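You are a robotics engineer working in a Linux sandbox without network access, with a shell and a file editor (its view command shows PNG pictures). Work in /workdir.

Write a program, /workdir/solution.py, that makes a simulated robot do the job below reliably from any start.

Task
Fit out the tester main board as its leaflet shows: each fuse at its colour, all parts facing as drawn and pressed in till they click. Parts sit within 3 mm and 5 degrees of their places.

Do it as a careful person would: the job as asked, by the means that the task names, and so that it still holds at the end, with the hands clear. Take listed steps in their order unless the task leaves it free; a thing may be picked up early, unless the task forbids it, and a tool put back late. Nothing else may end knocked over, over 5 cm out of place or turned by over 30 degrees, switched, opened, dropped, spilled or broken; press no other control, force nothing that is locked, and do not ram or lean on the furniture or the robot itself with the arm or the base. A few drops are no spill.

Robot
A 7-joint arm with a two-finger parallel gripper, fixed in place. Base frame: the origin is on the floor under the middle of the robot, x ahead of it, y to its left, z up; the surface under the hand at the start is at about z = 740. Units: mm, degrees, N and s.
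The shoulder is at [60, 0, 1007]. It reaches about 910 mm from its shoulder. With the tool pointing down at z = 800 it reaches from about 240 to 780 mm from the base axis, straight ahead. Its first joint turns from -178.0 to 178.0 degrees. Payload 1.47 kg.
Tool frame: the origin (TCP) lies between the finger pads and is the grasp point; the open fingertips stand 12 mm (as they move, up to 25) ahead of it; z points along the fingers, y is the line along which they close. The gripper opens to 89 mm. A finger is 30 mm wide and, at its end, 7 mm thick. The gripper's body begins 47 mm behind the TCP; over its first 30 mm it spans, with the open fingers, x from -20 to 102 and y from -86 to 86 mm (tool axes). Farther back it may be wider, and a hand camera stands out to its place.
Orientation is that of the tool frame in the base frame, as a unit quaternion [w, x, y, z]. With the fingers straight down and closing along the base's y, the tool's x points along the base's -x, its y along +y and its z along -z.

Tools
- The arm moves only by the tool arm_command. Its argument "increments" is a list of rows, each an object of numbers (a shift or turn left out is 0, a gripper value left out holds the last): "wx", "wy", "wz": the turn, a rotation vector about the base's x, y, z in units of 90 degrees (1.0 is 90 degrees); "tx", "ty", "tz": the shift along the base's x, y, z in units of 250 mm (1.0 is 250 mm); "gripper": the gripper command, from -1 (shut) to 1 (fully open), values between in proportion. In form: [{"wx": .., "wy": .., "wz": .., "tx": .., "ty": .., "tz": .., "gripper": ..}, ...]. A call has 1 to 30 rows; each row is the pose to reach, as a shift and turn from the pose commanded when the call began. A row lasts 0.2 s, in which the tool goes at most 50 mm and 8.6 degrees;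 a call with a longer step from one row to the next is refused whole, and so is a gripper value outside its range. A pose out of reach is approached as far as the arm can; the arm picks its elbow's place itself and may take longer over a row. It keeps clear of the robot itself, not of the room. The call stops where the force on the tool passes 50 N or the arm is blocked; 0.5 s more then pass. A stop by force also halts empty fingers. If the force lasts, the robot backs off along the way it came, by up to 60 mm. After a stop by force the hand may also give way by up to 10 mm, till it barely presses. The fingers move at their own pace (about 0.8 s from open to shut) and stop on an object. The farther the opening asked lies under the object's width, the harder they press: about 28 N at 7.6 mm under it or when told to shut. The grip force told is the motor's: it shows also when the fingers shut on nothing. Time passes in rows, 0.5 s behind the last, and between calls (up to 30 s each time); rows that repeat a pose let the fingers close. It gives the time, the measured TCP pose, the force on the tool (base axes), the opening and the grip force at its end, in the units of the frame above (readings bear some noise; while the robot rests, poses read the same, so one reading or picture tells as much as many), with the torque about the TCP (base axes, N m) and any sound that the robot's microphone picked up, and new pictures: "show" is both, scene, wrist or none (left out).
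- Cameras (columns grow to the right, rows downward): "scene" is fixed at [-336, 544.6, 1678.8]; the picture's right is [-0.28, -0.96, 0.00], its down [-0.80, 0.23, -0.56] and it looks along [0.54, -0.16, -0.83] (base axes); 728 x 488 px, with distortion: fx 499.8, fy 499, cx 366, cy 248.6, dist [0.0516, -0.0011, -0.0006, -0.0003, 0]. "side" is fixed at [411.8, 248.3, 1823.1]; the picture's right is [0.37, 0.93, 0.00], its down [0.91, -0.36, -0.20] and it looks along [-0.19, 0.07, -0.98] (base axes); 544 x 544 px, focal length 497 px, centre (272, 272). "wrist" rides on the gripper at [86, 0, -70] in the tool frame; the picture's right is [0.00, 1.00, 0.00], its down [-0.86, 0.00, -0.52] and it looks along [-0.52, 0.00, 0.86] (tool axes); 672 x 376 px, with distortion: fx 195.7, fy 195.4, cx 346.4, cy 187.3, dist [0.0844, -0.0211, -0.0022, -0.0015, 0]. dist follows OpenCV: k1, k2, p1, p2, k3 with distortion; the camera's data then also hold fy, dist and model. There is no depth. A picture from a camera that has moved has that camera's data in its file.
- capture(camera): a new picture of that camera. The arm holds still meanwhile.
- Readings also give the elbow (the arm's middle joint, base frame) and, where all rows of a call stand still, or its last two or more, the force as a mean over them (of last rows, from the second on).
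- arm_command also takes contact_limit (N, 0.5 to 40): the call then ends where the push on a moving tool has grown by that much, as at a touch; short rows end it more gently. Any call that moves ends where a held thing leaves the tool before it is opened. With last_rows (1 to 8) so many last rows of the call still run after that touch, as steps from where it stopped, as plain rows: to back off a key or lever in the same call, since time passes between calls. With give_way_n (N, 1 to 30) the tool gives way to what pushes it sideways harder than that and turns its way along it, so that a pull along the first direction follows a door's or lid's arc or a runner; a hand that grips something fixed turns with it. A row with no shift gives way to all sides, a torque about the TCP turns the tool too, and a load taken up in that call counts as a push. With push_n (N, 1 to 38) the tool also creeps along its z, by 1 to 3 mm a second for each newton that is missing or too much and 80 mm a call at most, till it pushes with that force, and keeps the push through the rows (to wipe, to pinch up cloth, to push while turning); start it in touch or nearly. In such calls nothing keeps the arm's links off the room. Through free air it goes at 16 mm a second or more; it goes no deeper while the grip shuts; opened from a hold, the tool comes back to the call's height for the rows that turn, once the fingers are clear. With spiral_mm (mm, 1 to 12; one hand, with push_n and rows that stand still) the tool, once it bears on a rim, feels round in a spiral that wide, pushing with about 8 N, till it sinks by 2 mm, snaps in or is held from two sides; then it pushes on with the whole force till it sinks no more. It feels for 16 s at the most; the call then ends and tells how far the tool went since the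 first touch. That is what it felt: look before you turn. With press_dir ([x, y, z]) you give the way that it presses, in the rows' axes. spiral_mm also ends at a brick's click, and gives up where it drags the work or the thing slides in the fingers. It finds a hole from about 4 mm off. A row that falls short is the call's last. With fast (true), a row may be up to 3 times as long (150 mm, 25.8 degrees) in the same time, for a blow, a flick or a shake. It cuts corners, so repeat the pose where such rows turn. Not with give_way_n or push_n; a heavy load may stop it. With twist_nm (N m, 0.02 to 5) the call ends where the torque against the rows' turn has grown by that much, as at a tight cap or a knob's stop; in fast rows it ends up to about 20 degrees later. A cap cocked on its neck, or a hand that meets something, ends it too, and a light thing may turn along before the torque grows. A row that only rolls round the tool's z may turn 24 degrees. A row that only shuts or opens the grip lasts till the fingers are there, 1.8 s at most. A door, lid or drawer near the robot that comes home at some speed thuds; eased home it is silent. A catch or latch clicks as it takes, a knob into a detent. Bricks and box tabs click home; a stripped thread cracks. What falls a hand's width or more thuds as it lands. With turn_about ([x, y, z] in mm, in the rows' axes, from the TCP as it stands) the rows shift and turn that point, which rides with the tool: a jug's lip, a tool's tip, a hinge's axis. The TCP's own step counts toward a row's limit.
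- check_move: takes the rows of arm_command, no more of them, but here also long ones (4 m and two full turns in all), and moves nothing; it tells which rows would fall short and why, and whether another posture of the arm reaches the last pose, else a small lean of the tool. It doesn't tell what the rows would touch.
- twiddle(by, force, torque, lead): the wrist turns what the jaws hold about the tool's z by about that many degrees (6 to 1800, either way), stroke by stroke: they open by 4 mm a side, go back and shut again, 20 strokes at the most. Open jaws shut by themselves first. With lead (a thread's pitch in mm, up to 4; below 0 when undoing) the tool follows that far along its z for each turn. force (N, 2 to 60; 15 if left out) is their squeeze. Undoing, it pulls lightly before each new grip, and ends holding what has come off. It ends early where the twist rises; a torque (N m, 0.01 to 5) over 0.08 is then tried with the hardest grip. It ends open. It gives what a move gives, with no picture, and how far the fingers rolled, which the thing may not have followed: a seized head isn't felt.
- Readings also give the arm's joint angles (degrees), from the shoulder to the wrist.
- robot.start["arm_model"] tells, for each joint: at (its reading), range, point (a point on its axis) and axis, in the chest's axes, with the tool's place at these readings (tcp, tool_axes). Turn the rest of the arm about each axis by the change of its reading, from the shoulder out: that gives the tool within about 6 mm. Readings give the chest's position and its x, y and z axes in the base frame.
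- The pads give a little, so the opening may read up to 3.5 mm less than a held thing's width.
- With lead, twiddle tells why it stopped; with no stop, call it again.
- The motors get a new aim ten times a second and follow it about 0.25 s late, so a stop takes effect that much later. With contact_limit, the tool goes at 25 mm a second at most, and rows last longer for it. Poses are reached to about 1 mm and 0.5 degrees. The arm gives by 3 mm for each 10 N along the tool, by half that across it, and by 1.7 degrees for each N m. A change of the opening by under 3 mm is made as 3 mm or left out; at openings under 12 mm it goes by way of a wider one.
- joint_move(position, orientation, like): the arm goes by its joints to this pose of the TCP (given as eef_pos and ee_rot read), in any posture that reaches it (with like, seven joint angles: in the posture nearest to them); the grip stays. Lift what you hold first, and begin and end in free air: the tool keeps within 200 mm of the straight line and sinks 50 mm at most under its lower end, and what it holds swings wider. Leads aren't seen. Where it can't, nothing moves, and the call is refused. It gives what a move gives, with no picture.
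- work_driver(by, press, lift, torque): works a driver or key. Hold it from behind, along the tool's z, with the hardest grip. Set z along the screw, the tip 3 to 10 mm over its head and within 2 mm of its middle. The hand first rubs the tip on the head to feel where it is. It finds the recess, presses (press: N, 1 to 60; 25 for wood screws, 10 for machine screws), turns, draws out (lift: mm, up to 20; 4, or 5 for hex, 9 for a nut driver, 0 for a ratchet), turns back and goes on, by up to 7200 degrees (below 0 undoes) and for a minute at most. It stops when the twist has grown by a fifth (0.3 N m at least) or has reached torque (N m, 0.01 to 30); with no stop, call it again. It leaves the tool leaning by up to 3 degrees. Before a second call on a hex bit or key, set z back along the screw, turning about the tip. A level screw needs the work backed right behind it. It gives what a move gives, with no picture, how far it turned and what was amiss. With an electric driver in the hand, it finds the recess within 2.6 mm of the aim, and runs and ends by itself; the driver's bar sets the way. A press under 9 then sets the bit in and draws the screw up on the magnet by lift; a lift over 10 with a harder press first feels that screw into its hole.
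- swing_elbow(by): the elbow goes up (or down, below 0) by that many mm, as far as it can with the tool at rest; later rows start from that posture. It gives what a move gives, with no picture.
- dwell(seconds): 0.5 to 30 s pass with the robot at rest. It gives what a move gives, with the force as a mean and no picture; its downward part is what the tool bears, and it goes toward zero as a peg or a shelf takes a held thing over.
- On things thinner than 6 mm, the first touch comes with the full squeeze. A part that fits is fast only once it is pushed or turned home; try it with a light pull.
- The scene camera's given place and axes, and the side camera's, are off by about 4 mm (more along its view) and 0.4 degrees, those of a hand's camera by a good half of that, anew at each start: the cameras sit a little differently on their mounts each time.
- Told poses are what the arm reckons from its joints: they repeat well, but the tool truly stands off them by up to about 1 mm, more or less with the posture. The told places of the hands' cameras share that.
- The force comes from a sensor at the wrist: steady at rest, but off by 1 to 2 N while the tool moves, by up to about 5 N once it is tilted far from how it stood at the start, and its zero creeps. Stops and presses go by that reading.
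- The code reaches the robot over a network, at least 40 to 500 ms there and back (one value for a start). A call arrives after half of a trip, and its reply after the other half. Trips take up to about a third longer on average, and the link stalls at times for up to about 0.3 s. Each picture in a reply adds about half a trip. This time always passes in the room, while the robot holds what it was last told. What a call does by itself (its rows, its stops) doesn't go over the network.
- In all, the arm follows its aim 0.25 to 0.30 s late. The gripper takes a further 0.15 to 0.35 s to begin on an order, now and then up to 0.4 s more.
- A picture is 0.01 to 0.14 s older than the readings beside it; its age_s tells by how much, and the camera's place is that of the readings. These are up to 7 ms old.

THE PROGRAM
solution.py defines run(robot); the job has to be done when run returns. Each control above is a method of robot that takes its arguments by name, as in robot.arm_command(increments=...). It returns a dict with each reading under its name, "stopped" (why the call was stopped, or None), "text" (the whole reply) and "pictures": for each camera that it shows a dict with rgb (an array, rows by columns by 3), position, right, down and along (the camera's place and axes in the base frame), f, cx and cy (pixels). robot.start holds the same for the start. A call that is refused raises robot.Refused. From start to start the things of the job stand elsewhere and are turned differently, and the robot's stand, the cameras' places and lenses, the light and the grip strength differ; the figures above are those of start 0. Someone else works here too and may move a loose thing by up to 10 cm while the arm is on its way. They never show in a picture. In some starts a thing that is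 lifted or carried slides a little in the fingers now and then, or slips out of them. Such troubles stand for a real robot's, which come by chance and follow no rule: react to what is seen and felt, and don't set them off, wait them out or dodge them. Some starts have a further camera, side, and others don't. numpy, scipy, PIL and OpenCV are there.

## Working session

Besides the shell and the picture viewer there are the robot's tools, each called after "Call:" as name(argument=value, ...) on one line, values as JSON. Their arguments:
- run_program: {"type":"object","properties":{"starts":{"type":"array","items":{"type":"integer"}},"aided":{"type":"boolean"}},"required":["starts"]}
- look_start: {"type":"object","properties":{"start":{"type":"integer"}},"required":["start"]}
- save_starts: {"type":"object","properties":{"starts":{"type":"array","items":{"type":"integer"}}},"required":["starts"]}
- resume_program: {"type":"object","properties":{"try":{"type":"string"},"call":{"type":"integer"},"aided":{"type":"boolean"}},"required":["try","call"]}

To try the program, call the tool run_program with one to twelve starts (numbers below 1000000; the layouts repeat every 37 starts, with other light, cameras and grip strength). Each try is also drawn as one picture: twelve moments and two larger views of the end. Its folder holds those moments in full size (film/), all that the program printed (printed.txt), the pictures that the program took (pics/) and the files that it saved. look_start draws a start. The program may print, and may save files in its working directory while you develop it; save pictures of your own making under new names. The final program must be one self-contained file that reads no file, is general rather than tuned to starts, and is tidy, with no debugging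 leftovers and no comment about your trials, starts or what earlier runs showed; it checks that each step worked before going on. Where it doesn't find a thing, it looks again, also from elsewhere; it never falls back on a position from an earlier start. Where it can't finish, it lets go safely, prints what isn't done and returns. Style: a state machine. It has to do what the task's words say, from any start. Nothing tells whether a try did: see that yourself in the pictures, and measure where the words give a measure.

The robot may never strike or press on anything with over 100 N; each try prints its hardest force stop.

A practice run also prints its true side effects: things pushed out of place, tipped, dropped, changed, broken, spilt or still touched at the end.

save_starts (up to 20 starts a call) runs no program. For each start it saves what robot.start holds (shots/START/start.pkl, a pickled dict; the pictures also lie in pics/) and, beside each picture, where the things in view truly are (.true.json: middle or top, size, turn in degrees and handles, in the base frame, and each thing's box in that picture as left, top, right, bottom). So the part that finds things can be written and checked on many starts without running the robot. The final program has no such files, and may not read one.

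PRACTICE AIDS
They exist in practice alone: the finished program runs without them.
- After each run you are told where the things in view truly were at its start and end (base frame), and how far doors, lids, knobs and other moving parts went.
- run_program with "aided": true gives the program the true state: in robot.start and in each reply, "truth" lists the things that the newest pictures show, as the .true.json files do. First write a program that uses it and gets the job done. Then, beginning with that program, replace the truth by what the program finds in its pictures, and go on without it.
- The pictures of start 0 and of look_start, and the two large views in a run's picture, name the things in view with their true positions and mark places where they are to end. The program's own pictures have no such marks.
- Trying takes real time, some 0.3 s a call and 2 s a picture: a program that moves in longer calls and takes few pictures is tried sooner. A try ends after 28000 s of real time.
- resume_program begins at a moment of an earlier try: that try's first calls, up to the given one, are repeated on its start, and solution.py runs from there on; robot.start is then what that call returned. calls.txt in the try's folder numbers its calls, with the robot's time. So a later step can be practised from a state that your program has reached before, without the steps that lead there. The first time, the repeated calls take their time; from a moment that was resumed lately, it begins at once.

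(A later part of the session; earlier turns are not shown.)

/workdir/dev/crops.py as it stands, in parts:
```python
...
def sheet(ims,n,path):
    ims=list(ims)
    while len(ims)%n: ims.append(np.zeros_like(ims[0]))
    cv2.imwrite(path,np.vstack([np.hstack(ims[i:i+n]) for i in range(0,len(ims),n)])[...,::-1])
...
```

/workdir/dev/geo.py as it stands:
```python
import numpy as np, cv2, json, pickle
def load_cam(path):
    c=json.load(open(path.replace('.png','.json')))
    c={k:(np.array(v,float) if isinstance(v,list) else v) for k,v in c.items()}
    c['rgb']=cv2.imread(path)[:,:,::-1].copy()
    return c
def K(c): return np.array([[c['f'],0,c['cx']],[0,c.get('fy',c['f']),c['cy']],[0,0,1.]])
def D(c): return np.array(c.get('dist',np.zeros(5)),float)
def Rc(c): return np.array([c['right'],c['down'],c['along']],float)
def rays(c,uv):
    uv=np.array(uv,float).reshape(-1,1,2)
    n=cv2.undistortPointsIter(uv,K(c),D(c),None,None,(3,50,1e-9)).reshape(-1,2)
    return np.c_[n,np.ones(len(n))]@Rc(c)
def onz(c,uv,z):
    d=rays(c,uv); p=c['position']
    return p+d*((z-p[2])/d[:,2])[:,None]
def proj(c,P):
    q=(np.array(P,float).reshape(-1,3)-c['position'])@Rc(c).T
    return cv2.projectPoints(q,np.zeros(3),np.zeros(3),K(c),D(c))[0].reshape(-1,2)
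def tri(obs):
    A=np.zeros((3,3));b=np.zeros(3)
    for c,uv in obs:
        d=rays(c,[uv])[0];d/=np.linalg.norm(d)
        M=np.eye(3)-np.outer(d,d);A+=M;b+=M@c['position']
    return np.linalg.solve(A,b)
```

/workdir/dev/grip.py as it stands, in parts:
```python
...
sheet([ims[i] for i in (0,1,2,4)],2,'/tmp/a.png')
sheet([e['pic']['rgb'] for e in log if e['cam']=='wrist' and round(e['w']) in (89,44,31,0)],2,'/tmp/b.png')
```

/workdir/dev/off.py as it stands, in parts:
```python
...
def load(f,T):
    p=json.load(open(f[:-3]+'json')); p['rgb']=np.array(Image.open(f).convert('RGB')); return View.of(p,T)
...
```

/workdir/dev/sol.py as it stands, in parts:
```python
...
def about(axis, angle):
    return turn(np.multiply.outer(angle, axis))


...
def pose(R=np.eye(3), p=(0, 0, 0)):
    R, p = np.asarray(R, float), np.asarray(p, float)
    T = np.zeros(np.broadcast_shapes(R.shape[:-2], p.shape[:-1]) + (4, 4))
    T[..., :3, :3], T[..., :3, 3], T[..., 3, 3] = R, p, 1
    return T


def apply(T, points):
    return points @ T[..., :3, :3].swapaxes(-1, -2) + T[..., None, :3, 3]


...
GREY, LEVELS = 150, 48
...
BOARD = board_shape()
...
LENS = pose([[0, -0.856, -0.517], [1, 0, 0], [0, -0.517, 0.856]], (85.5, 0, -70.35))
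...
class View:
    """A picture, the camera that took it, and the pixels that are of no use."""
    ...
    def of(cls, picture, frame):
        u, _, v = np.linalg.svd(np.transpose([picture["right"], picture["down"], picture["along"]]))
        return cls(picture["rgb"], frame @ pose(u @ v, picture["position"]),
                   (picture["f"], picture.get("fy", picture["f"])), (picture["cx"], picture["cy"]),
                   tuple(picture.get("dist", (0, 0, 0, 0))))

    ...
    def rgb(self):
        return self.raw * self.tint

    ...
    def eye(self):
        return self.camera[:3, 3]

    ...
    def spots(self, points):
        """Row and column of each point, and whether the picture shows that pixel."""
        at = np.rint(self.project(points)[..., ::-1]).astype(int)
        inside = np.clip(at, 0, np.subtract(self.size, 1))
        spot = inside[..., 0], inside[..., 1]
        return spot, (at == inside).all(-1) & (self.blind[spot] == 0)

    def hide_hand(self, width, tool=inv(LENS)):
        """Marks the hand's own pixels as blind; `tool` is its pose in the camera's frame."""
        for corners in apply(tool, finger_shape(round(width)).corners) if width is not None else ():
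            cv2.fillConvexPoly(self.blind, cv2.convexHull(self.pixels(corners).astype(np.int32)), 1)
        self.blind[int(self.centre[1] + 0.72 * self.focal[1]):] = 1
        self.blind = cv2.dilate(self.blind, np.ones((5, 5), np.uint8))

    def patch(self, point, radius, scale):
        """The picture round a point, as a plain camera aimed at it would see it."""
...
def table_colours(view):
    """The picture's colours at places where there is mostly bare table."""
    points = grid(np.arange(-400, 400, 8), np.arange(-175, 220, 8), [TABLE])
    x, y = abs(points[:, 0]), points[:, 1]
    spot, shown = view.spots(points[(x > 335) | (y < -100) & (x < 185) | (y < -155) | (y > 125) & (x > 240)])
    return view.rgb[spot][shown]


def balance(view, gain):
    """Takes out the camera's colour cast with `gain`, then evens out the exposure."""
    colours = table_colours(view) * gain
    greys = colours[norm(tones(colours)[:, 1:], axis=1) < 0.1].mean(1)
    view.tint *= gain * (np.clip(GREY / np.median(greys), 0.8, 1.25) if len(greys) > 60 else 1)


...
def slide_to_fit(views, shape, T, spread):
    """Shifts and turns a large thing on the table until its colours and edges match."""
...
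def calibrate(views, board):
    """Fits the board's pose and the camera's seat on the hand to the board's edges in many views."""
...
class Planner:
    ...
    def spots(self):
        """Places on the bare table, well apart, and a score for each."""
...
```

```bash
cd /workdir && sed -n 25,75p src/22_models.py; cat dev/det.py | head -40; python3 - <<'E'
import re,glob
fs=sorted(glob.glob('/workdir/runs/057_start160/pics/*_wrist.png'),key=lambda f:int(f.split('/')[-1].split('_')[0]))
T={int(l.split()[0]):l.split()[1] for l in open('/workdir/runs/057_start160/calls.txt') if l[0].isdigit()}
print([(int(f.split('/')[-1].split('_')[0]),T.get(int(f.split('/')[-1].split('_')[0]))) for f in fs])
E
cat src/40*.py | sed -n 1,400p | grep -n "def look" -A14
```

```text
        boxes += socket("black", x, MODULE_ROW, (30, 24), MODULE_SEAT, [])
        boxes += socket("white", x, RELAY_ROW, (30.4, 24.4), RELAY_SEAT, [(0, -6, 20, 2), (0, 6, 12, 2)])
        boxes += socket("black", x, FUSE_ROW, (32, 12), FUSE_SEAT, [])
        boxes += socket("green", x, TERMINAL_ROW - 0.8, (33, 12.4), TERMINAL_SEAT - 0.7, [(0, 0, 28, 7)])
        boxes += [box("white", span(x, 34.8), span(LABEL_ROW, 14.8), (0, 0.05)),
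                  box(colour, span(x, 32), span(LABEL_ROW, 12), (0, 0.1), False)]
    x, y, top = CONTROLLER_SEAT
    return Shape(*boxes, *socket("black", x, y, (26, 48), top, []))


BOARD = board_shape()
BENCH = Shape(box("table", (-900, 400), (-185, 260), (TABLE - 20, TABLE)))
LEAFLET = Shape(box("anything", span(0, 420), (0, 1), (-5, 297)))
LEAFLET_POSE = pose(about(X, -29.8), (0, 109.5, TABLE + 5))
FOAMS = ((Shape(box("pink", span(0, 116), span(0, 239), (TABLE, FOAM_TOP))), (-255, -23.5, 0)),
         (Shape(box("pink", span(0, 116), span(0, 183), (TABLE, FOAM_TOP))), (255, 4.5, 0)))
POCKETS = (  # in each foam, as (x, y, width, depth)
    np.array([(x, *rest) for x in (-32, 32) for rest in ((101.3, 21, 15), (51.4, 21, 15), (8.5, 25, 2), (-28.6, 25, 2))]
             + [(0, -88.6, 20, 40)]),
    np.array([(x, *rest) for x in (-32, 32) for rest in ((73.3, 22, 18), (23.3, 22, 18), (-24.6, 28, 7), (-71.4, 28, 7))]))
FIXTURES = [(BENCH, np.eye(4)), (BOARD, np.eye(4)), (LEAFLET, LEAFLET_POSE)]
SURROUNDINGS = Shape(box("anything", (-560, 680), (260, 320), (TABLE, 900)),
                     box("anything", (412, 680), (-480, 260), (TABLE, -4)),
                     box("anything", (440, 680), (-480, 5), (TABLE, 35)),
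                     box("anything", (-560, -460), (50, 260), (TABLE, 90)),
                     box("anything", (-460, -415), (140, 175), (TABLE, -5)))
LEAD, LEAD_ENDS = Shape(box("anything", (-160, 0), span(0, 12), (TABLE, -1))), -400
LEAD_ROWS = {PAINT["blue"]: 0, PAINT["red"]: -41, PAINT["black"]: -81, PAINT["yellow"]: -121}
WORKTOP = (-440, -195), (405, 215)

MODULE = Shape(
    box("purple", span(0, 32), span(0, 23.7), (2.5, 4.1)),
    box("fins", span(0, 29.9), (-11.4, 2.7), (4.1, 7.3), False),
    *[box("fins", span(4.07 * (i - 3.5), 1.5), (-11.5, 2.8), (4.1, 21)) for i in range(8)],
    box("gaps", span(0, 28), (-11, 2.3), (7.3, 20.5), False),
    *[box("black", span(x, 6.2), span(7.3, 6.2), (4.1, 15), False) for x in (-8, 8)],
    *[box("metal", span(x, 5.4), span(7.3, 5.4), (15, 15.1), False) for x in (-8, 8)],
    *[box("black", span(0, width), span(y, 2.5), (0, 2.5), False) for y, width in ((-8, 21), (8, 13))],
    *[box("gold", span(0, width), span(y, 0.6), (-7, 0), False) for y, width in ((-8, 20), (8, 12))])
RELAY = Shape(
    box("blue", span(0, 27.4), span(0, 21.4), (4, 33.5)),
    box("black", span(0, 27.8), span(0, 21.8), (0, 4)),
    box("lettering", span(0, 21.4), (1.7, 6.8), (33.5, 33.55), False),
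    box("lettering", span(0, 21), (-5.2, -1.7), (33.5, 33.55), False),
    *[box("gold", span(x, 4.8), span(y, 1.2), (-8.1, 0))
      for x, y in ((-6.5, -6), (0, -6), (6.5, -6), (-3.25, 6), (3.25, 6))])
TERMINAL = Shape(
    box("green", span(0, 30.6), span(0, 14.4), (0, 19.6)),
    box("green", span(0, 27.2), span(0, 5), (-8.2, 0)),
    *[box("hole", span(7.6 * (i - 1.5), 4.8), (-7.25, -7.2), (6.7, 13.3)) for i in range(4)],
    *[box("screw", span(7.6 * (i - 1.5), 4), span(0.7, 4), (19.6, 19.65), False) for i in range(4)])
from cal import *
from crops import sheet
C=pickle.load(open('/workdir/dev/cal.pkl','rb'))
import types
def mkpart(k,T): return Part(k,types.SimpleNamespace(pose=T),[])
def setup(n):
    B,m=C[n]; V=load(n,inv(B),m); sc=Scene(); sc.foams=[(S,slide_to_fit(V,S,T,14)) for S,T in sc.foams]
    return B,V,sc
def overlay(p,shape,T,k=2):
    im=cv2.resize((255*(p.rgb.clip(0,255)/255)**.75).astype(np.uint8),None,fx=k,fy=k,interpolation=cv2.INTER_CUBIC)
    sh=shape.sharp.copy(); shape.sharp[:]=True; P=p.edges(shape,T,1.5,2,p.depth)[0]; shape.sharp[:]=sh
    for q in p.project(P): cv2.circle(im,tuple(np.round(((q+.5)*k-.5)*16).astype(int)),9,(255,0,255),-1,cv2.LINE_AA,4)
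    return im
def compare(part,B,tr):
    T=B@part.pose; c=apply(T,part.shape.middle[None])[0]; key=part.kind.name.split()
    ts=[t for t in tr if all(k in t['name'] for k in key)]
    if not ts: return None
    t=min(ts,key=lambda t:norm(c-t['centre'])); yaw=np.degrees(np.arctan2(T[1,0],T[0,0])); tilt=np.degrees(np.arccos(T[2,2])); per=180 if part.kind.reversible else 360
    return t,c-t['centre'],(yaw-t['yaw']+per/2)%per-per/2,tilt-t['tilt'],T[2,0]
def report(sc,B,n,only_bad=False):
    tr=truth(n); used=[]
    for part in sc.parts:
        r=compare(part,B,tr); s=''; bad=False
        if r:
            t,d,dy,dt,xz=r; bad=norm(d)>2.5 or abs(dt)>5 or abs(dy)>5 and abs(xz)<.9; s=f"d {d.round(1)} yaw {dy:.0f} tilt {dt:.0f}/{t['tilt']} xz {xz:.1f}"+(' BAD' if bad else '')
            if norm(d)<12: used.append(t)
        part.bad=bad
        if bad or not r or not only_bad: print(f' {n} {part.kind.name:14s} {part.middle.round().astype(int)} c {part.fit.colours:.1f} e {part.fit.edges:.2f} a {part.fit.area:.0f} l {part.fit.lead:.0f}',s)
    for t in tr:
        if t not in used: print(f' {n} MISSED',t['name'],apply(inv(B),np.array([t['centre']]))[0].round(),t['tilt'])
if __name__=='__main__':
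    for n in map(int,sys.argv[2:]):
        t=time.time(); B,V,sc=setup(n); t1=time.time(); sc.discover(V); print(n,'time',round(t1-t,1),round(time.time()-t1,1))
        report(sc,B,n,sys.argv[1]=='b')
        pickle.dump([(KINDS.index(p.kind),p.pose,p.bad,p.fit.quality) for p in sc.parts],open(f'/tmp/det{n}.pkl','wb'))
        pickle.dump([T for _,T in sc.foams],open(f'/tmp/foam{n}.pkl','wb')); ims=[]
        for part in sc.parts: ims+=[overlay(p,part.shape,part.pose)[26:226,26:226] for p in (sc.patches(V,part.middle,part)*2)[:2]]
        sheet(ims,8,f'/tmp/det{n}.png')
[(0, None), (5, '7.4'), (9, '11.5'), (14, '18.6'), (19, '23.0'), (24, '26.7'), (28, '30.6'), (33, '35.6'), (37, '41.2'), (42, '47.1'), (47, '53.8'), (52, '58.3'), (57, '63.6'), (61, '68.0'), (66, '74.2'), (71, '80.8'), (76, '89.2'), (82, '97.9'), (87, '104.1'), (92, '109.8'), (97, '134.7'), (102, '141.6'), (106, '148.2'), (111, '155.6'), (118, '167.4'), (128, '182.8'), (141, '203.0'), (152, '220.3'), (156, '225.8'), (160, '241.2'), (167, '254.3'), (176, '267.5'), (193, '290.2'), (202, '305.3'), (225, '340.3'), (234, '357.5'), (260, '404.6'), (269, '419.9'), (281, '436.0'), (291, '451.2'), (303, '467.2'), (314, '482.0'), (320, '490.0'), (324, '494.2'), (330, '500.0'), (344, '517.6'), (349, '521.8'), (355, '528.4'), (359, '532.6'), (363, '537.1'), (367, '541.4'), (371, '546.5'), (376, '553.7'), (380, '558.2'), (384, '566.0'), (388, '573.3'), (392, '577.7'), (396, '582.1'), (401, '587.6'), (405, '601.6'), (409, '606.2'), (413, '610.4'), (417, '614.7'), (421, '619.4'), (426, '624.3'), (430, '628.3'), (434, '632.6'), (438, '637.4'), (442, '641.5'), (446, '645.9'), (452, '653.5'), (456, '659.2'), (460, '663.5'), (464, '667.9'), (469, '674.7'), (473, '680.1'), (477, '688.1'), (481, '695.4'), (485, '699.8'), (489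, '704.4'), (493, '709.7'), (497, '723.2'), (502, '731.8'), (506, '738.5'), (510, '743.7'), (514, '750.9'), (519, '757.3'), (523, '764.0'), (528, '771.9'), (532, '777.2'), (536, '782.4'), (540, '787.6'), (544, '793.1'), (551, '804.3'), (560, '821.0'), (569, '836.5'), (578, '850.4'), (600, '881.4'), (611, '901.5'), (620, '912.8'), (628, '926.3'), (651, '959.0'), (659, '970.7'), (669, '986.9'), (673, '993.6'), (677, '1001.5'), (683, '1012.3'), (691, '1020.7'), (715, '1054.9'), (724, '1067.2'), (734, '1080.8'), (742, '1093.9'), (746, '1099.4'), (767, '1130.2'), (776, '1143.4'), (796, '1177.0'), (804, '1187.6'), (827, '1216.9'), (835, '1227.4'), (844, '1239.4'), (854, '1255.7'), (883, '1301.8'), (916, '1353.7'), (924, '1368.8'), (933, '1381.4'), (941, '1392.2'), (963, '1437.2'), (972, '1451.3'), (981, '1464.1'), (990, '1478.0'), (1009, '1502.9'), (1019, '1516.5'), (1028, '1529.0'), (1040, '1547.0'), (1044, '1551.8'), (1048, '1559.0'), (1054, '1567.6'), (1061, '1580.4'), (1063, '1583.0'), (1067, '1589.8'), (1087, '1623.0'), (1091, '1628.3'), (1095, '1634.2'), (1101, '1644.7'), (1109, '1657.4'), (1118, '1674.1'), (1127, '1688.4'), (1136, '1701.5'), (1145, '1712.2'), (1164, '1742.1'), (1172, '1753.4'), (1181, '1769.7'), (1191, '1785.1'), (1201, '1797.3'), (1205, '1807.4'), (1209, '1812.6'), (1215, '1823.7'), (1223, '1834.8'), (1242, '1862.0'), (1250, '1871.1'), (1260, None), (1264, None), (1268, None), (1274, None), (1283, None), (1303, None), (1307, None), (1311, None), (1315, None), (1320, None)]
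150:    def look(self, fingers_hidden=True):
151-        """A new view from the hand's camera, whose place also corrects the told place of the tool."""
152-        view = View.of(self.robot.capture(camera="wrist")["pictures"]["wrist"], inv(self.bench))
153-        self.bias = self.bias + self.bench[:3, :3] @ (view.camera @ inv(LENS) - self.tool)[:3, 3]
154-        view.camera = view.camera @ self.mount
155-        view.hide_hand(self.width if fingers_hidden else None, inv(LENS @ self.mount))
156-        if self.gain is not None:
157-            balance(view, self.gain)
158-        return view
159-
160-    def note(self, reply):
161-        """Takes in a reply of the robot; gives the reason if it stopped."""
162-        self.reply = reply
163-        heard = [line for line in reply["text"].splitlines() if line.startswith("heard")]
164-        self.clicks += any("snap" in line or "click" in line for line in heard)
```

```bash
cd /workdir/dev && cat > t160.py <<'E'
from det import *
from PIL import Image
d='/workdir/runs/057_start160'
fs=sorted(glob.glob(d+'/pics/*_wrist.png'),key=lambda f:int(f.split('/')[-1].split('_')[0]))[1:]
num=[int(f.split('/')[-1].split('_')[0]) for f in fs]
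B=pose(about(Z,-90),(435,169.5,754))
def view(f,B,m):
    p=json.load(open(f[:-3]+'json')); p['rgb']=np.array(Image.open(f).convert('RGB'))
    v=View.of(p,inv(B)); v.camera=v.camera@m; v.hide_hand(88.8,inv(LENS@m)); return v
V=[view(f,B,np.eye(4)) for f in fs[:23]]
gain=GREY/np.median(np.concatenate([table_colours(v) for v in V]),0)
for v in V: balance(v,gain)
board,m,ag=calibrate(V,slide_to_fit(V,BOARD,np.eye(4),10)); B=B@board; print(B[:3,3],ag)
pickle.dump((B,m,gain),open('/tmp/c160.pkl','wb'))
P=apply(inv(B),np.array([[631,-72,752.]]))[0]; print(P)
ims=[]
for f,n in zip(fs,num):
    if 300<n<560:
        v=view(f,B,m); balance(v,gain); s,shown=v.spots(P[None])
        if shown[0]:
            q=v.patch(P,42,2); im=(255*(q.rgb.clip(0,255)/255)**.75).astype(np.uint8).copy(); cv2.putText(im,f'{n} {norm(v.eye-P):.0f}',(2,14),0,.5,(255,255,0),1); ims.append(im); print(n,v.eye.round())
sheet(ims,8,'/tmp/b.png')
E
time python3 t160.py
```

```text
[434.88 169.87 753.89] 0.85333014
[241.9  196.08  -1.89]
303 [256.  97. 125.]
314 [327. 108. 136.]
320 [226. 186. 315.]
324 [352. 208. 155.]
330 [352. 183. 125.]
344 [356. 187. 118.]
349 [200. 196. 333.]
376 [257. -96. 191.]
384 [360.  -5. 192.]
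388 [242.  -6. 190.]
421 [261.  35. 179.]
426 [351.   5. 178.]
473 [261. -93. 191.]
481 [381.  57. 191.]
485 [261.  57. 191.]
493 [ 21.  56. 191.]
519 [282.  96. 178.]
523 [370.  67. 179.]
real	0m3.385s
user	0m4.350s
sys	0m0.152s
```

View /tmp/b.png

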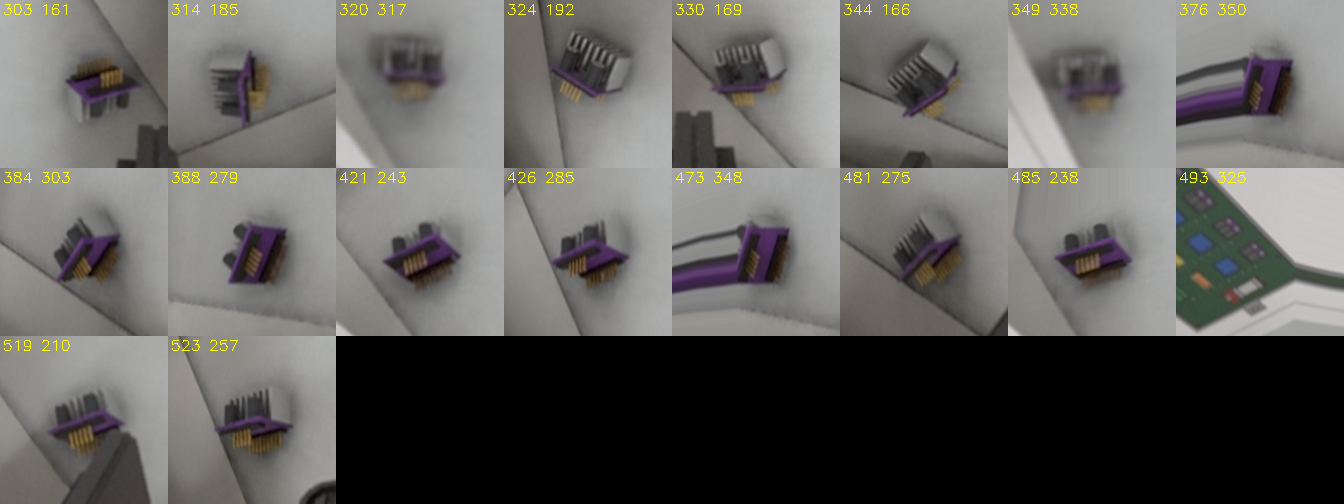

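View /tmp/a.png

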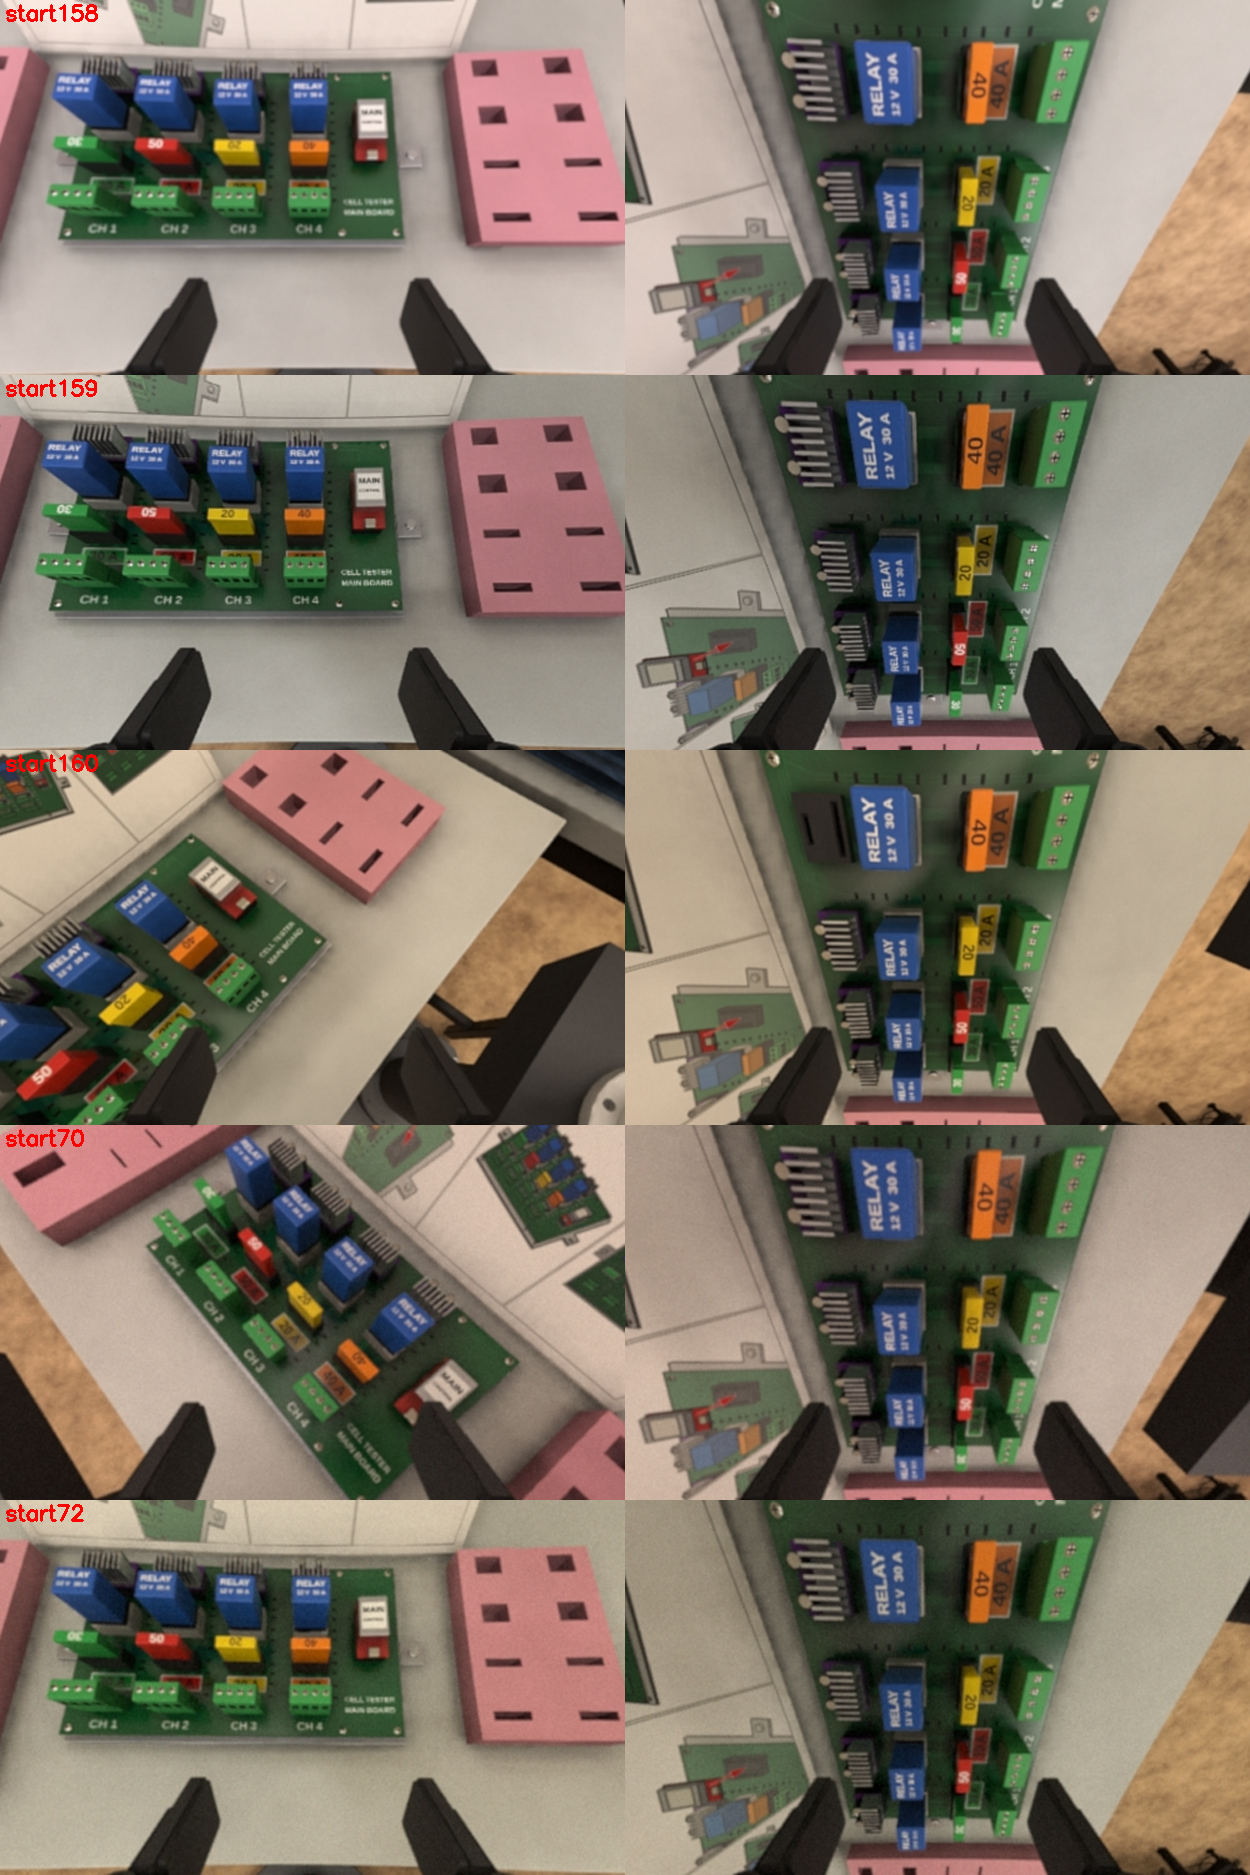

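```bash
cd /workdir/dev && cat ../src/50*.py; cat rj.py; sed -n 255,320p ../runs/057_start160/calls.txt | tr '\n' ';'; python3 - <<'E'
from PIL import Image
import numpy as np
from crops import sheet
sheet([np.array(Image.open(f'/workdir/runs/057_start160/pics/{n}_wrist.png').convert('RGB')) for n in (260,269,281,291,303,314)],2,'/tmp/a.png')
E
```

```text
# ---------------------------------------------------------------- planning

GRASP = np.dtype([("pose", float, (4, 4)), ("attitude", int), ("span", int), ("width", float),
                  ("hold", float), ("opening", int), ("score", float)])


@lru_cache(None)
def grasps_of(shape):
    """Ways to hold a shape by two opposite sides.

    Each has the tool's pose in the shape's frame, a number for its attitude, the shape's greatest
    span between the fingers, the width gripped, and the side of a square as large as the contact.
    """
    found = []
    for axis in range(3):
        cells = grid(*[[0] if a == axis else np.arange(shape.bounds[0, a] + 0.4, shape.bounds[1, a], 1.5) for a in range(3)])
        inside = np.delete((cells[:, None] > shape.low - 0.4) & (cells[:, None] < shape.high + 0.4), axis, 2).all(2)
        cells, inside = cells[inside.any(1)], inside[inside.any(1)]
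        top, bottom = np.where(inside, shape.high[:, axis], -99).max(1), np.where(inside, shape.low[:, axis], 99).min(1)
        for angle in np.arange(0, 360, 7.5):
            across = np.eye(3)[axis]
            along = about(across, angle) @ np.roll(across, 1)
            side = np.cross(across, along)
            u, v = cells @ side, cells @ along
            offset, tip = grid(np.arange(-18, 19, 3.0), np.r_[5:16:0.75, 16:31:1.5]).T
            middle, tip = offset + u[cells[:, 2] >= 0].mean(), tip + v.min()
            margin = np.minimum(15.5 - abs(u - middle[:, None]), tip[:, None] - v)
            high, low = np.where(margin > -1.5, top, -99).max(1), np.where(margin > -1.5, bottom, 99).min(1)
            snug = np.exp(np.minimum((top - bottom) - (high - low)[:, None], 0) / 2)
            hold = 1.5 * np.sqrt((snug * np.clip(margin / 1.5 + 0.2, 0, 1) * (cells[:, 2] >= 0)).sum(1))
            places = (np.outer(middle, side) + np.outer(tip - finger_tip(np.clip(high - low, 0, 88)), along)
                      + np.outer(high + low, across) / 2)
            for sign in (1, -1):
                rows = np.zeros(len(hold), GRASP)
                rows["pose"] = pose(np.transpose([sign * side, sign * across, along]), places)
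                rows["attitude"], rows["span"], rows["width"], rows["hold"] = len(found), round(shape.size[axis]), high - low, hold
                rows["score"] = 5 * np.minimum(hold / 18, 1) ** 0.5 - abs(offset) / 25 - (tip - v.min()) / 60 - (0, 0.7, 2)[axis]
                found.append(rows[hold > 4.5])
    return np.concatenate(found)


def room(relief, tools, spans, openings):
    """A score for the room that the hand has at each pose; minus infinity where it does not fit."""
    scores = np.full(len(tools), -np.inf)
    upright = (tools[:, 2, 2] < -0.34) & (abs(tools[:, 2, 1]) < 0.75)
    for width, opening in set(zip(spans[upright], openings[upright])):
        fingers, body = finger_points(width, opening), body_points(opening)
        each = np.flatnonzero(upright & (spans == width) & (openings == opening))
        tight = relief.gap(tools[each], fingers, Relief.TIGHT)
        slanted = np.flatnonzero(abs(tools[each, 2, 1]) > 0.08)
        for back in (8, 16, 25):
            on_the_way = relief.gap(backed(tools[each[slanted]], back), fingers, Relief.TIGHT)
            tight[slanted] = np.minimum(tight[slanted], on_the_way)
        each, tight = each[tight > 0], tight[tight > 0]
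        clearance = relief.gap(tools[each], body, Relief.ROOMY)
        each, tight, clearance = (values[clearance > 4] for values in (each, tight, clearance))
        scores[each] = (np.minimum(tight, 2.5) / 6 + np.minimum(clearance, 16) / 12
                        + 1.5 * (relief.gap(tools[each], fingers, Relief.SNUG) > 0)
                        + 0.5 * (relief.gap(tools[each], fingers, Relief.ROOMY) > 0)
                        - 3.5 * (1.1 + tools[each, 2, 2]) ** 2 - 4 * tools[each, 2, 1] ** 2 - 3.7)
    return scores


def best_of_each(groups, scores, count):
    """The numbers of the best member of each group, the best first."""
    order = np.argsort(-scores)[:np.isfinite(scores).sum()]
    return order[np.sort(np.unique(groups[order], return_index=True)[1])][:count]


def resting(shape, down):
    """The pose of a shape on the table over the origin, with one of its directions pointing down."""
    T = pose(swing(np.array(down), -Z)) @ pose(p=-shape.middle)
    return lifted(T, TABLE - shape.lowest(T))


def on_bare_table(T, grasps, play):
    return grasps["score"] + room(Relief([]), T @ grasps["pose"], grasps["span"], grasps["span"] + play)


@lru_cache(None)
def sequels(shape, down, for_seat):
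    """The best grasps on a resting shape; to go on to a seat they have to come from near its top."""
    grasps = grasps_of(shape)
    scores = on_bare_table(resting(shape, down), grasps, 14) - 5 * for_seat * grasps["pose"][:, 2, 2]
    return grasps[best_of_each(grasps["attitude"], scores, 4 if for_seat else 16)]


def touches(part, tools, width):
    """Grasps of a width from poses of the tool in the bench frame."""
    grasps = np.zeros(len(tools), GRASP)
    grasps["pose"], grasps["attitude"] = inv(part.pose) @ tools, np.arange(len(tools))
    grasps["span"] = grasps["width"] = width
    return grasps


class Plan:
    """To take a part with a grasp and bring it to a goal, which is a seat or a place on the table.

    `manner` names the state that deals with the part once the hand is over it.
    """

    def __init__(self, part, grasp, goal, seat, postures, score=0, manner="pick"):
        self.part, self.grasp, self.goal, self.seat, self.score = part, grasp.copy(), goal, seat, score
        (self.pick_posture, self.place_posture), self.manner = postures, manner


class Planner:
    """Finds ways to move one part; one that is in the way has to leave its place."""
    RELEASE = 8

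    def __init__(self, arm, scene, part, in_the_way=False):
        self.arm, self.scene, self.part, self.shape, self.in_the_way = arm, scene, part, part.shape, in_the_way
        self.relief = arm.relief(scene.obstacles(part))
        self.picks, self.postures = np.zeros(0, GRASP), {}

    def handiness(self, tools, spans, openings):
        """The room for the hand at some poses, less a rough cost of stretching or folding the arm."""
        reach = norm(tools[:, :3, 3] - 250 * tools[:, :3, 2] - self.arm.model.shoulder, axis=1)
        return room(self.relief, tools, spans, openings) - (np.maximum(abs(reach - 470) - 180, 0) / 70) ** 2

    def skewed(self, grasps, skew):
        """Grasps turned about the vertical, which take the part by its edges."""
        grasps["pose"] = inv(self.part.pose) @ nudged(self.part.pose, (0, 0, 0, 0, 0, skew), self.shape.middle) @ grasps["pose"]
        across = inv(grasps["pose"])[:, 1] @ np.c_[self.shape.corners.reshape(-1, 3), np.ones(8 * len(self.shape.low))].T
        grasps["span"], grasps["width"] = np.minimum(4 * np.ceil(abs(across).max(1) / 2), 74), np.nan
        grasps["score"] -= np.maximum(12 - grasps["hold"], 0) * abs(skew) / 60
        return grasps

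    def find_picks(self, skew=0):
        """Lists the grasps by which the part can be lifted from where it lies.

        A wedged fuse is taken low down by its faces, so that the foam on it cannot swing round.
        """
        grasps = grasps_of(self.shape).copy()
        if self.part.kind in FUSES and self.scene.wedge(self.part) is not None:
            upright = (self.part.pose @ grasps["pose"])[:, 2, 2] < -0.95
            return self.rate(grasps[upright & (grasps["span"] < 20) & (grasps["pose"][:, 2, 3] < 30)])
        return self.rate(self.skewed(grasps[grasps["hold"] > 7], skew) if skew else grasps)

    def rate(self, grasps, plays=((14, 0), (8, 0.6), (4, 1.6))):
        """Lists those of some grasps that the arm can take, with an opening, a score and a posture for each."""
        tools, fits = self.part.pose @ grasps["pose"], np.full(len(grasps), -np.inf)
        for play, cost in plays:
            tight = np.flatnonzero(fits < -1.2 - cost)
            score = self.handiness(tools[tight], grasps["span"][tight], grasps["span"][tight] + play) - cost
            better = tight[score > fits[tight]]
            fits[better], grasps["opening"][better] = score[score > fits[tight]], grasps["span"][better] + play
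        grasps["score"] += fits
        for failed in self.part.failed_grasps:
            grasps["score"] -= 2 * np.exp(-(angle_between(tools, failed) / 25) ** 2)
        leaders = best_of_each(grasps["attitude"], grasps["score"], 90)
        cost = np.full(grasps["attitude"].max() + 1, np.inf)
        if len(leaders):
            q, strain = self.arm.postures(tools[leaders], self.relief)
            cost[grasps["attitude"][leaders]] = strain.min(1)
            self.postures = dict(zip(grasps["attitude"][leaders], q[np.arange(len(q)), strain.argmin(1)]))
        grasps["score"] -= cost[grasps["attitude"]]
        self.picks = grasps[np.isfinite(grasps["score"])]
        return self

    def holding(self, plan):
        """Leaves only the grasp that the hand has on the part."""
        self.picks, self.postures = np.array([plan.grasp]), {plan.grasp["attitude"]: plan.pick_posture}
        return self

    def best(self, grasps, goals, scores, groups, seat=None, manner="pick"):
        """The best plan among pairs of a grasp and a goal, once the room and the reach there count."""
        tools = goals @ grasps["pose"]
        scores = scores + self.handiness(tools, grasps["span"], grasps["span"] + self.RELEASE)
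        leaders = best_of_each(groups, scores, 36)
        if len(leaders):
            q, strain = self.arm.postures(tools[leaders], self.relief)
            first = np.array([self.postures[attitude] for attitude in grasps["attitude"][leaders]])
            total = scores[leaders, None] - strain - (abs(q - first[:, None]).max(2) / 250) ** 2
            i, j = np.unravel_index(total.argmax(), total.shape)
            if np.isfinite(total[i, j]):
                grasp, goal = grasps[leaders[i]], goals[leaders[i]]
                return Plan(self.part, grasp, goal, seat, (first[i], q[i, j]), total[i, j], manner)

    def insertion(self, seat):
        """A plan that takes the part straight to a seat."""
        firm = self.picks[(self.picks["hold"] > 5.5) & (self.picks["score"] > self.picks["score"].max() - 6)]
        turns = [np.eye(4), HALF_TURN][:1 + self.part.kind.reversible]
        grasps, flip = np.tile(firm, len(turns)), np.repeat(np.arange(len(turns)), len(firm))
        scores = grasps["score"] + np.minimum(grasps["hold"] - 10, 0) / 4
        return self.best(grasps, (seat @ turns)[flip], scores, 2 * grasps["attitude"] + flip, seat)

    def spots(self):
        """Places on the bare table, well apart, and a score for each."""
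        free = cv2.distanceTransform((self.relief.height[0] < TABLE + 1).astype(np.uint8), cv2.DIST_L2, 5)
        places = grid(np.arange(-375, 361, 5), np.arange(-145, 141, 5))
        clear, way = free[tuple((places - Relief.CORNER).astype(int).T)], norm(places - self.part.middle[:2], axis=1)
        reach = norm(places - self.arm.model.shoulder[:2], axis=1)
        brink = np.minimum(places[:, 1] - BENCH.bounds[0, 1], BENCH.bounds[1, 0] - places[:, 0])
        scores = (np.minimum(clear - 40, 0) / 12 + np.minimum(brink - 60, 0) / 25 - way / 700
                  - (np.maximum(abs(reach - 470) - 120, 0) / 120) ** 2 - 3 * (self.in_the_way & (way < 70)))
        scores[(clear < self.shape.size.max() / 2 + 6) | (places[:, 1] > 50) & (abs(places[:, 0]) < 280)] = -np.inf
        chosen = []
        while len(chosen) < 7 and np.isfinite(scores.max()):
            chosen.append((places[scores.argmax()], scores.max()))
            scores[norm(places - chosen[-1][0], axis=1) < 70] = -np.inf
        return chosen

    def prospects(self, goals, down, for_seat=True):
        """How handy the part is to take up at each of some poses with a direction pointing down."""
        again = sequels(self.shape, down, for_seat)
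        tools, spans = (goals[:, None] @ again["pose"]).reshape(-1, 4, 4), np.tile(again["span"], len(goals))
        return self.handiness(tools, spans, spans + (14 if for_seat else 8)).reshape(len(goals), -1).max(1)

    def parking(self, downs, cost=0):
        """A plan that sets the part down, handy to take up again, with one of some directions pointing down."""
        options, spots = [], self.spots()
        for down in map(tuple, downs):
            rest = resting(self.shape, down)
            picks = best_of_each(self.picks["attitude"], on_bare_table(rest, self.picks, self.RELEASE), 8)
            goals = [(pose(about(Z, yaw), (*place, 0)) @ rest, worth) for place, worth in spots for yaw in range(0, 360, 30)]
            if len(picks) and goals:
                later = self.prospects(np.array([goal for goal, _ in goals]), down)
                later = np.maximum(later - max(later.max(), -3), -5)
                options += [(i, goal, worth + bonus) for i in picks for (goal, worth), bonus in zip(goals, later)]
        if options:
            each, goals, worth = map(np.array, zip(*options))
            for former in self.part.places + [self.part.pose]:
                worth -= 3 * (norm((goals - former)[:, :3, 3], axis=1) < 60) * (angle_between(goals, former) < 50)
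            return self.best(self.picks[each], goals, self.picks["score"][each] + worth - cost, np.arange(len(each)))

    def steady_rests(self):
        """The ways to rest that are square and not too tall; the low controller also settles from a slant."""
        rests = self.shape.rests
        slants = -about(Y, (-20, 20)) @ Z if self.shape is CONTROLLER else rests[:0]
        return np.concatenate([rests[(abs(rests).max(1) > 0.97) & (abs(rests) @ self.shape.size < 45)], slants])

    def shifting(self, cost=0):
        """A plan that sets the part down elsewhere, as nearly the same way up as it can rest."""
        rests = self.steady_rests()
        likeness = -rests @ self.part.pose[2, :3]
        return self.parking(rests[likeness > likeness.max() - 0.3], cost)

    def turns_left(self, down):
        """How often a part that rests with a direction pointing down has to be set down anew."""
        return 1.0 * (abs(down[..., 1]) < 0.7) if self.part.kind.reversible else np.round(down[..., 2] + 1)

    def idling(self):
        """The cost of a move that turns the part no nearer to its seat."""
        return 0 if self.in_the_way else 3 + 4 * min(self.part.moves, 5)

    def plan(self, seats):
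        """The best plan with the listed grasps, counting each further handling against it; None if there is none."""
        if not len(self.picks):
            return None
        plans, now = [], self.turns_left(-self.part.pose[2, :3])
        for plan in filter(None, map(self.insertion, seats)):
            plans.append(plan)
            if plan.score > 1.5:
                return plan
        rests = self.steady_rests()
        turns = self.turns_left(rests) + 0.25 * (abs(rests[:, 0]) > 0.5)
        for left in np.unique(turns):
            cost = 1.5 + 2.5 * (left - np.clip(now - 1, 0, left)) + (left >= now) * self.idling()
            if all(plan.score < self.picks["score"].max() - cost for plan in plans):
                plans += filter(None, [self.parking(rests[turns == left], cost)])
        return best_plan(plans)

    def fetching(self):
        """The best plan that takes the part askew, to set it down where it is handier."""
        return best_plan(self.find_picks(skew).shifting(6 + self.idling()) for skew in (-40, -20, 20, 40))

    def tippiness(self, ways, top):
        """For some level directions, the tilting torque of a drag at the part's top against what its base can take."""
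        corners = apply(self.part.pose, self.shape.corners.reshape(-1, 3))
        base = (corners - self.part.middle)[corners[:, 2] < corners[:, 2].min() + 2.5]
        sides = about(Z, np.arange(0, 360, 10)) @ X
        return 0.7 * (top - TABLE) * (ways @ sides.T / np.maximum((base @ sides.T).max(0), 1)).max(1)

    def dragging(self):
        """A plan that slides the part over the table, under the shut fingers, to where it is handier."""
        shape, T, middle = self.shape, self.part.pose, self.part.middle
        top = Relief([(shape, T)]).height[(Relief.SNUG, *(middle[:2] - Relief.CORNER).astype(int))]
        if shape.lowest(T) > TABLE + 2.5:
            return None
        leans = turn([0 * X] + [angle * axis for angle in (-40, -20, 20, 40) for axis in (X, Y)])
        R = (about(Z, np.arange(0, 360, 30))[:, None] @ leans @ DOWNWARD).reshape(-1, 3, 3)
        low_edges = -np.sign(R[:, 2].round(2)) * (15.5, 7, finger_tip(0))
        tools = pose(R, np.r_[middle[:2], top]) @ pose(p=-low_edges)
        picks = self.rate(touches(self.part, tools, 0), [(0, 0)]).picks
        changes = grid(*[np.arange(-75, 76, 15)] * 2, [0], [0], [0], (0, -45, 45, -90, 90))
        shares = np.linspace(0, 1, 11)
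        paths = nudged(T, changes[:, None] * shares[:, None], shape.middle)
        rubbing = (self.relief.gaps(paths, shape.wire(5)[0], Relief.TIGHT) < -2.5).sum(2)
        ends = apply(paths[:, -1], shape.middle[None])[:, 0]
        free = (rubbing <= rubbing[:, :1] * (shares < 0.45)).all(1) & (ends[:, 0] < 365) & (ends[:, 1] > -150)
        if not len(picks) or not free.any():
            return None
        goals = paths[free, -1]
        worth = self.prospects(goals, tuple(-T[2, :3]), False) - abs(changes[free]).sum(1) / 120 - 4 - self.idling()
        worth -= 8 * np.maximum(self.tippiness(unit(changes[free, :3]), top) - 1, 0)
        each, best = grid(range(len(picks)), np.argsort(-worth)[:10]).T.astype(int)
        halfway = room(self.relief, paths[free, 5][best] @ picks["pose"][each], picks["span"][each], picks["span"][each])
        scores = picks["score"][each] + worth[best] + halfway / 4
        return self.best(picks[each], goals[best], scores, np.arange(len(each)), manner="drag")

    def slide_out(self):
        """The least level shift that takes the held part from under anything that overhangs it."""
        shifts = grid(*[np.arange(-12, 13, 2)] * 2, [1.5])
        moves = pose(p=shifts)
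        free = self.relief.gap(moves @ self.part.pose, self.shape.wire(5)[0], Relief.TIGHT) > -3
        free &= self.relief.gap(moves @ self.arm.tool, finger_points(*[round(self.arm.width)] * 2), Relief.TIGHT) > -1
        if free.any() and self.shape.lowest(self.part.pose) < TABLE + 3:
            return shifts[free][norm(shifts[free], axis=1).argmin(), :2]
        return np.zeros(2)

    def sidesteps(self):
        """Small level shifts of the held part, those into the most open space first."""
        shifts = 5 * np.array([X, -X, Y, -Y])
        gaps = self.relief.gaps(pose(p=2 * shifts + 4 * Z) @ self.part.pose, self.shape.wire(5)[0], Relief.SNUG)
        return shifts[np.argsort((gaps < 0).sum(1)), :2]


def best_plan(plans):
    return max(filter(None, plans), key=lambda plan: plan.score, default=None)
"""offline Job from an event of a run"""
from rp import *
import os
class FR:
    Refused=KeyError
    def __init__(s,start): s.start=start
def job_at(r,e):
    f=r.d+'/start.pkl'; s0=pickle.load(open(f if os.path.exists(f) else f"/workdir/shots/{r.d.split('start')[1]}/start.pkl",'rb'))
    j=Job(FR(s0)); a=j.arm; a.use_bench(e['bench']); j.scene,part=r.scene(e); T=e['bench']@e['tool']
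    a.reply={'eef_pos':T[:3,3],'ee_rot':np.roll(Rotation.from_matrix(T[:3,:3]).as_quat(),1),'joint angles':e['joints'],'grip_width':e['width']}
    return j,part
255 396.3 s arm_command;256 398.2 s arm_command;257 399.7 s arm_command;258 401.4 s arm_command;259 403.4 s arm_command;260 404.6 s joint_move;261 407.6 s joint_move;262 408.7 s joint_move;263 410.0 s arm_command;264 410.2 s capture;265 412.4 s arm_command;266 413.9 s arm_command;267 415.2 s arm_command;268 418.4 s arm_command;269 419.9 s arm_command;270 422.0 s arm_command;271 423.9 s arm_command;272 425.0 s arm_command;273 427.0 s joint_move;274 428.1 s arm_command;275 428.3 s capture;276 429.6 s arm_command;277 430.6 s joint_move;278 432.7 s joint_move;279 433.7 s joint_move;280 433.9 s capture;281 436.0 s joint_move;282 437.9 s joint_move;283 439.2 s arm_command;284 439.4 s capture;285 442.1 s arm_command;286 444.1 s arm_command;287 445.0 s arm_command;288 447.4 s joint_move;289 448.7 s arm_command;290 448.9 s capture;291 451.2 s arm_command;292 452.6 s arm_command;293 454.0 s arm_command;294 456.2 s arm_command;295 457.7 s arm_command;296 459.0 s arm_command;297 460.7 s arm_command;298 461.8 s arm_command;299 463.1 s joint_move;300 464.4 s joint_move;301 465.7 s joint_move;302 467.0 s arm_command;303 467.2 s capture;304 468.7 s arm_command;305 469.9 s joint_move;306 472.6 s joint_move;307 473.6 s joint_move;308 473.9 s capture;309 475.9 s arm_command;310 477.6 s joint_move;311 479.4 s joint_move;312 480.5 s arm_command;313 480.7 s capture;314 482.0 s arm_command;315 484.7 s joint_move;316 485.9 s arm_command;317 486.1 s capture;318 487.4 s arm_command;319 488.9 s joint_move;320 490.0 s arm_command;
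```

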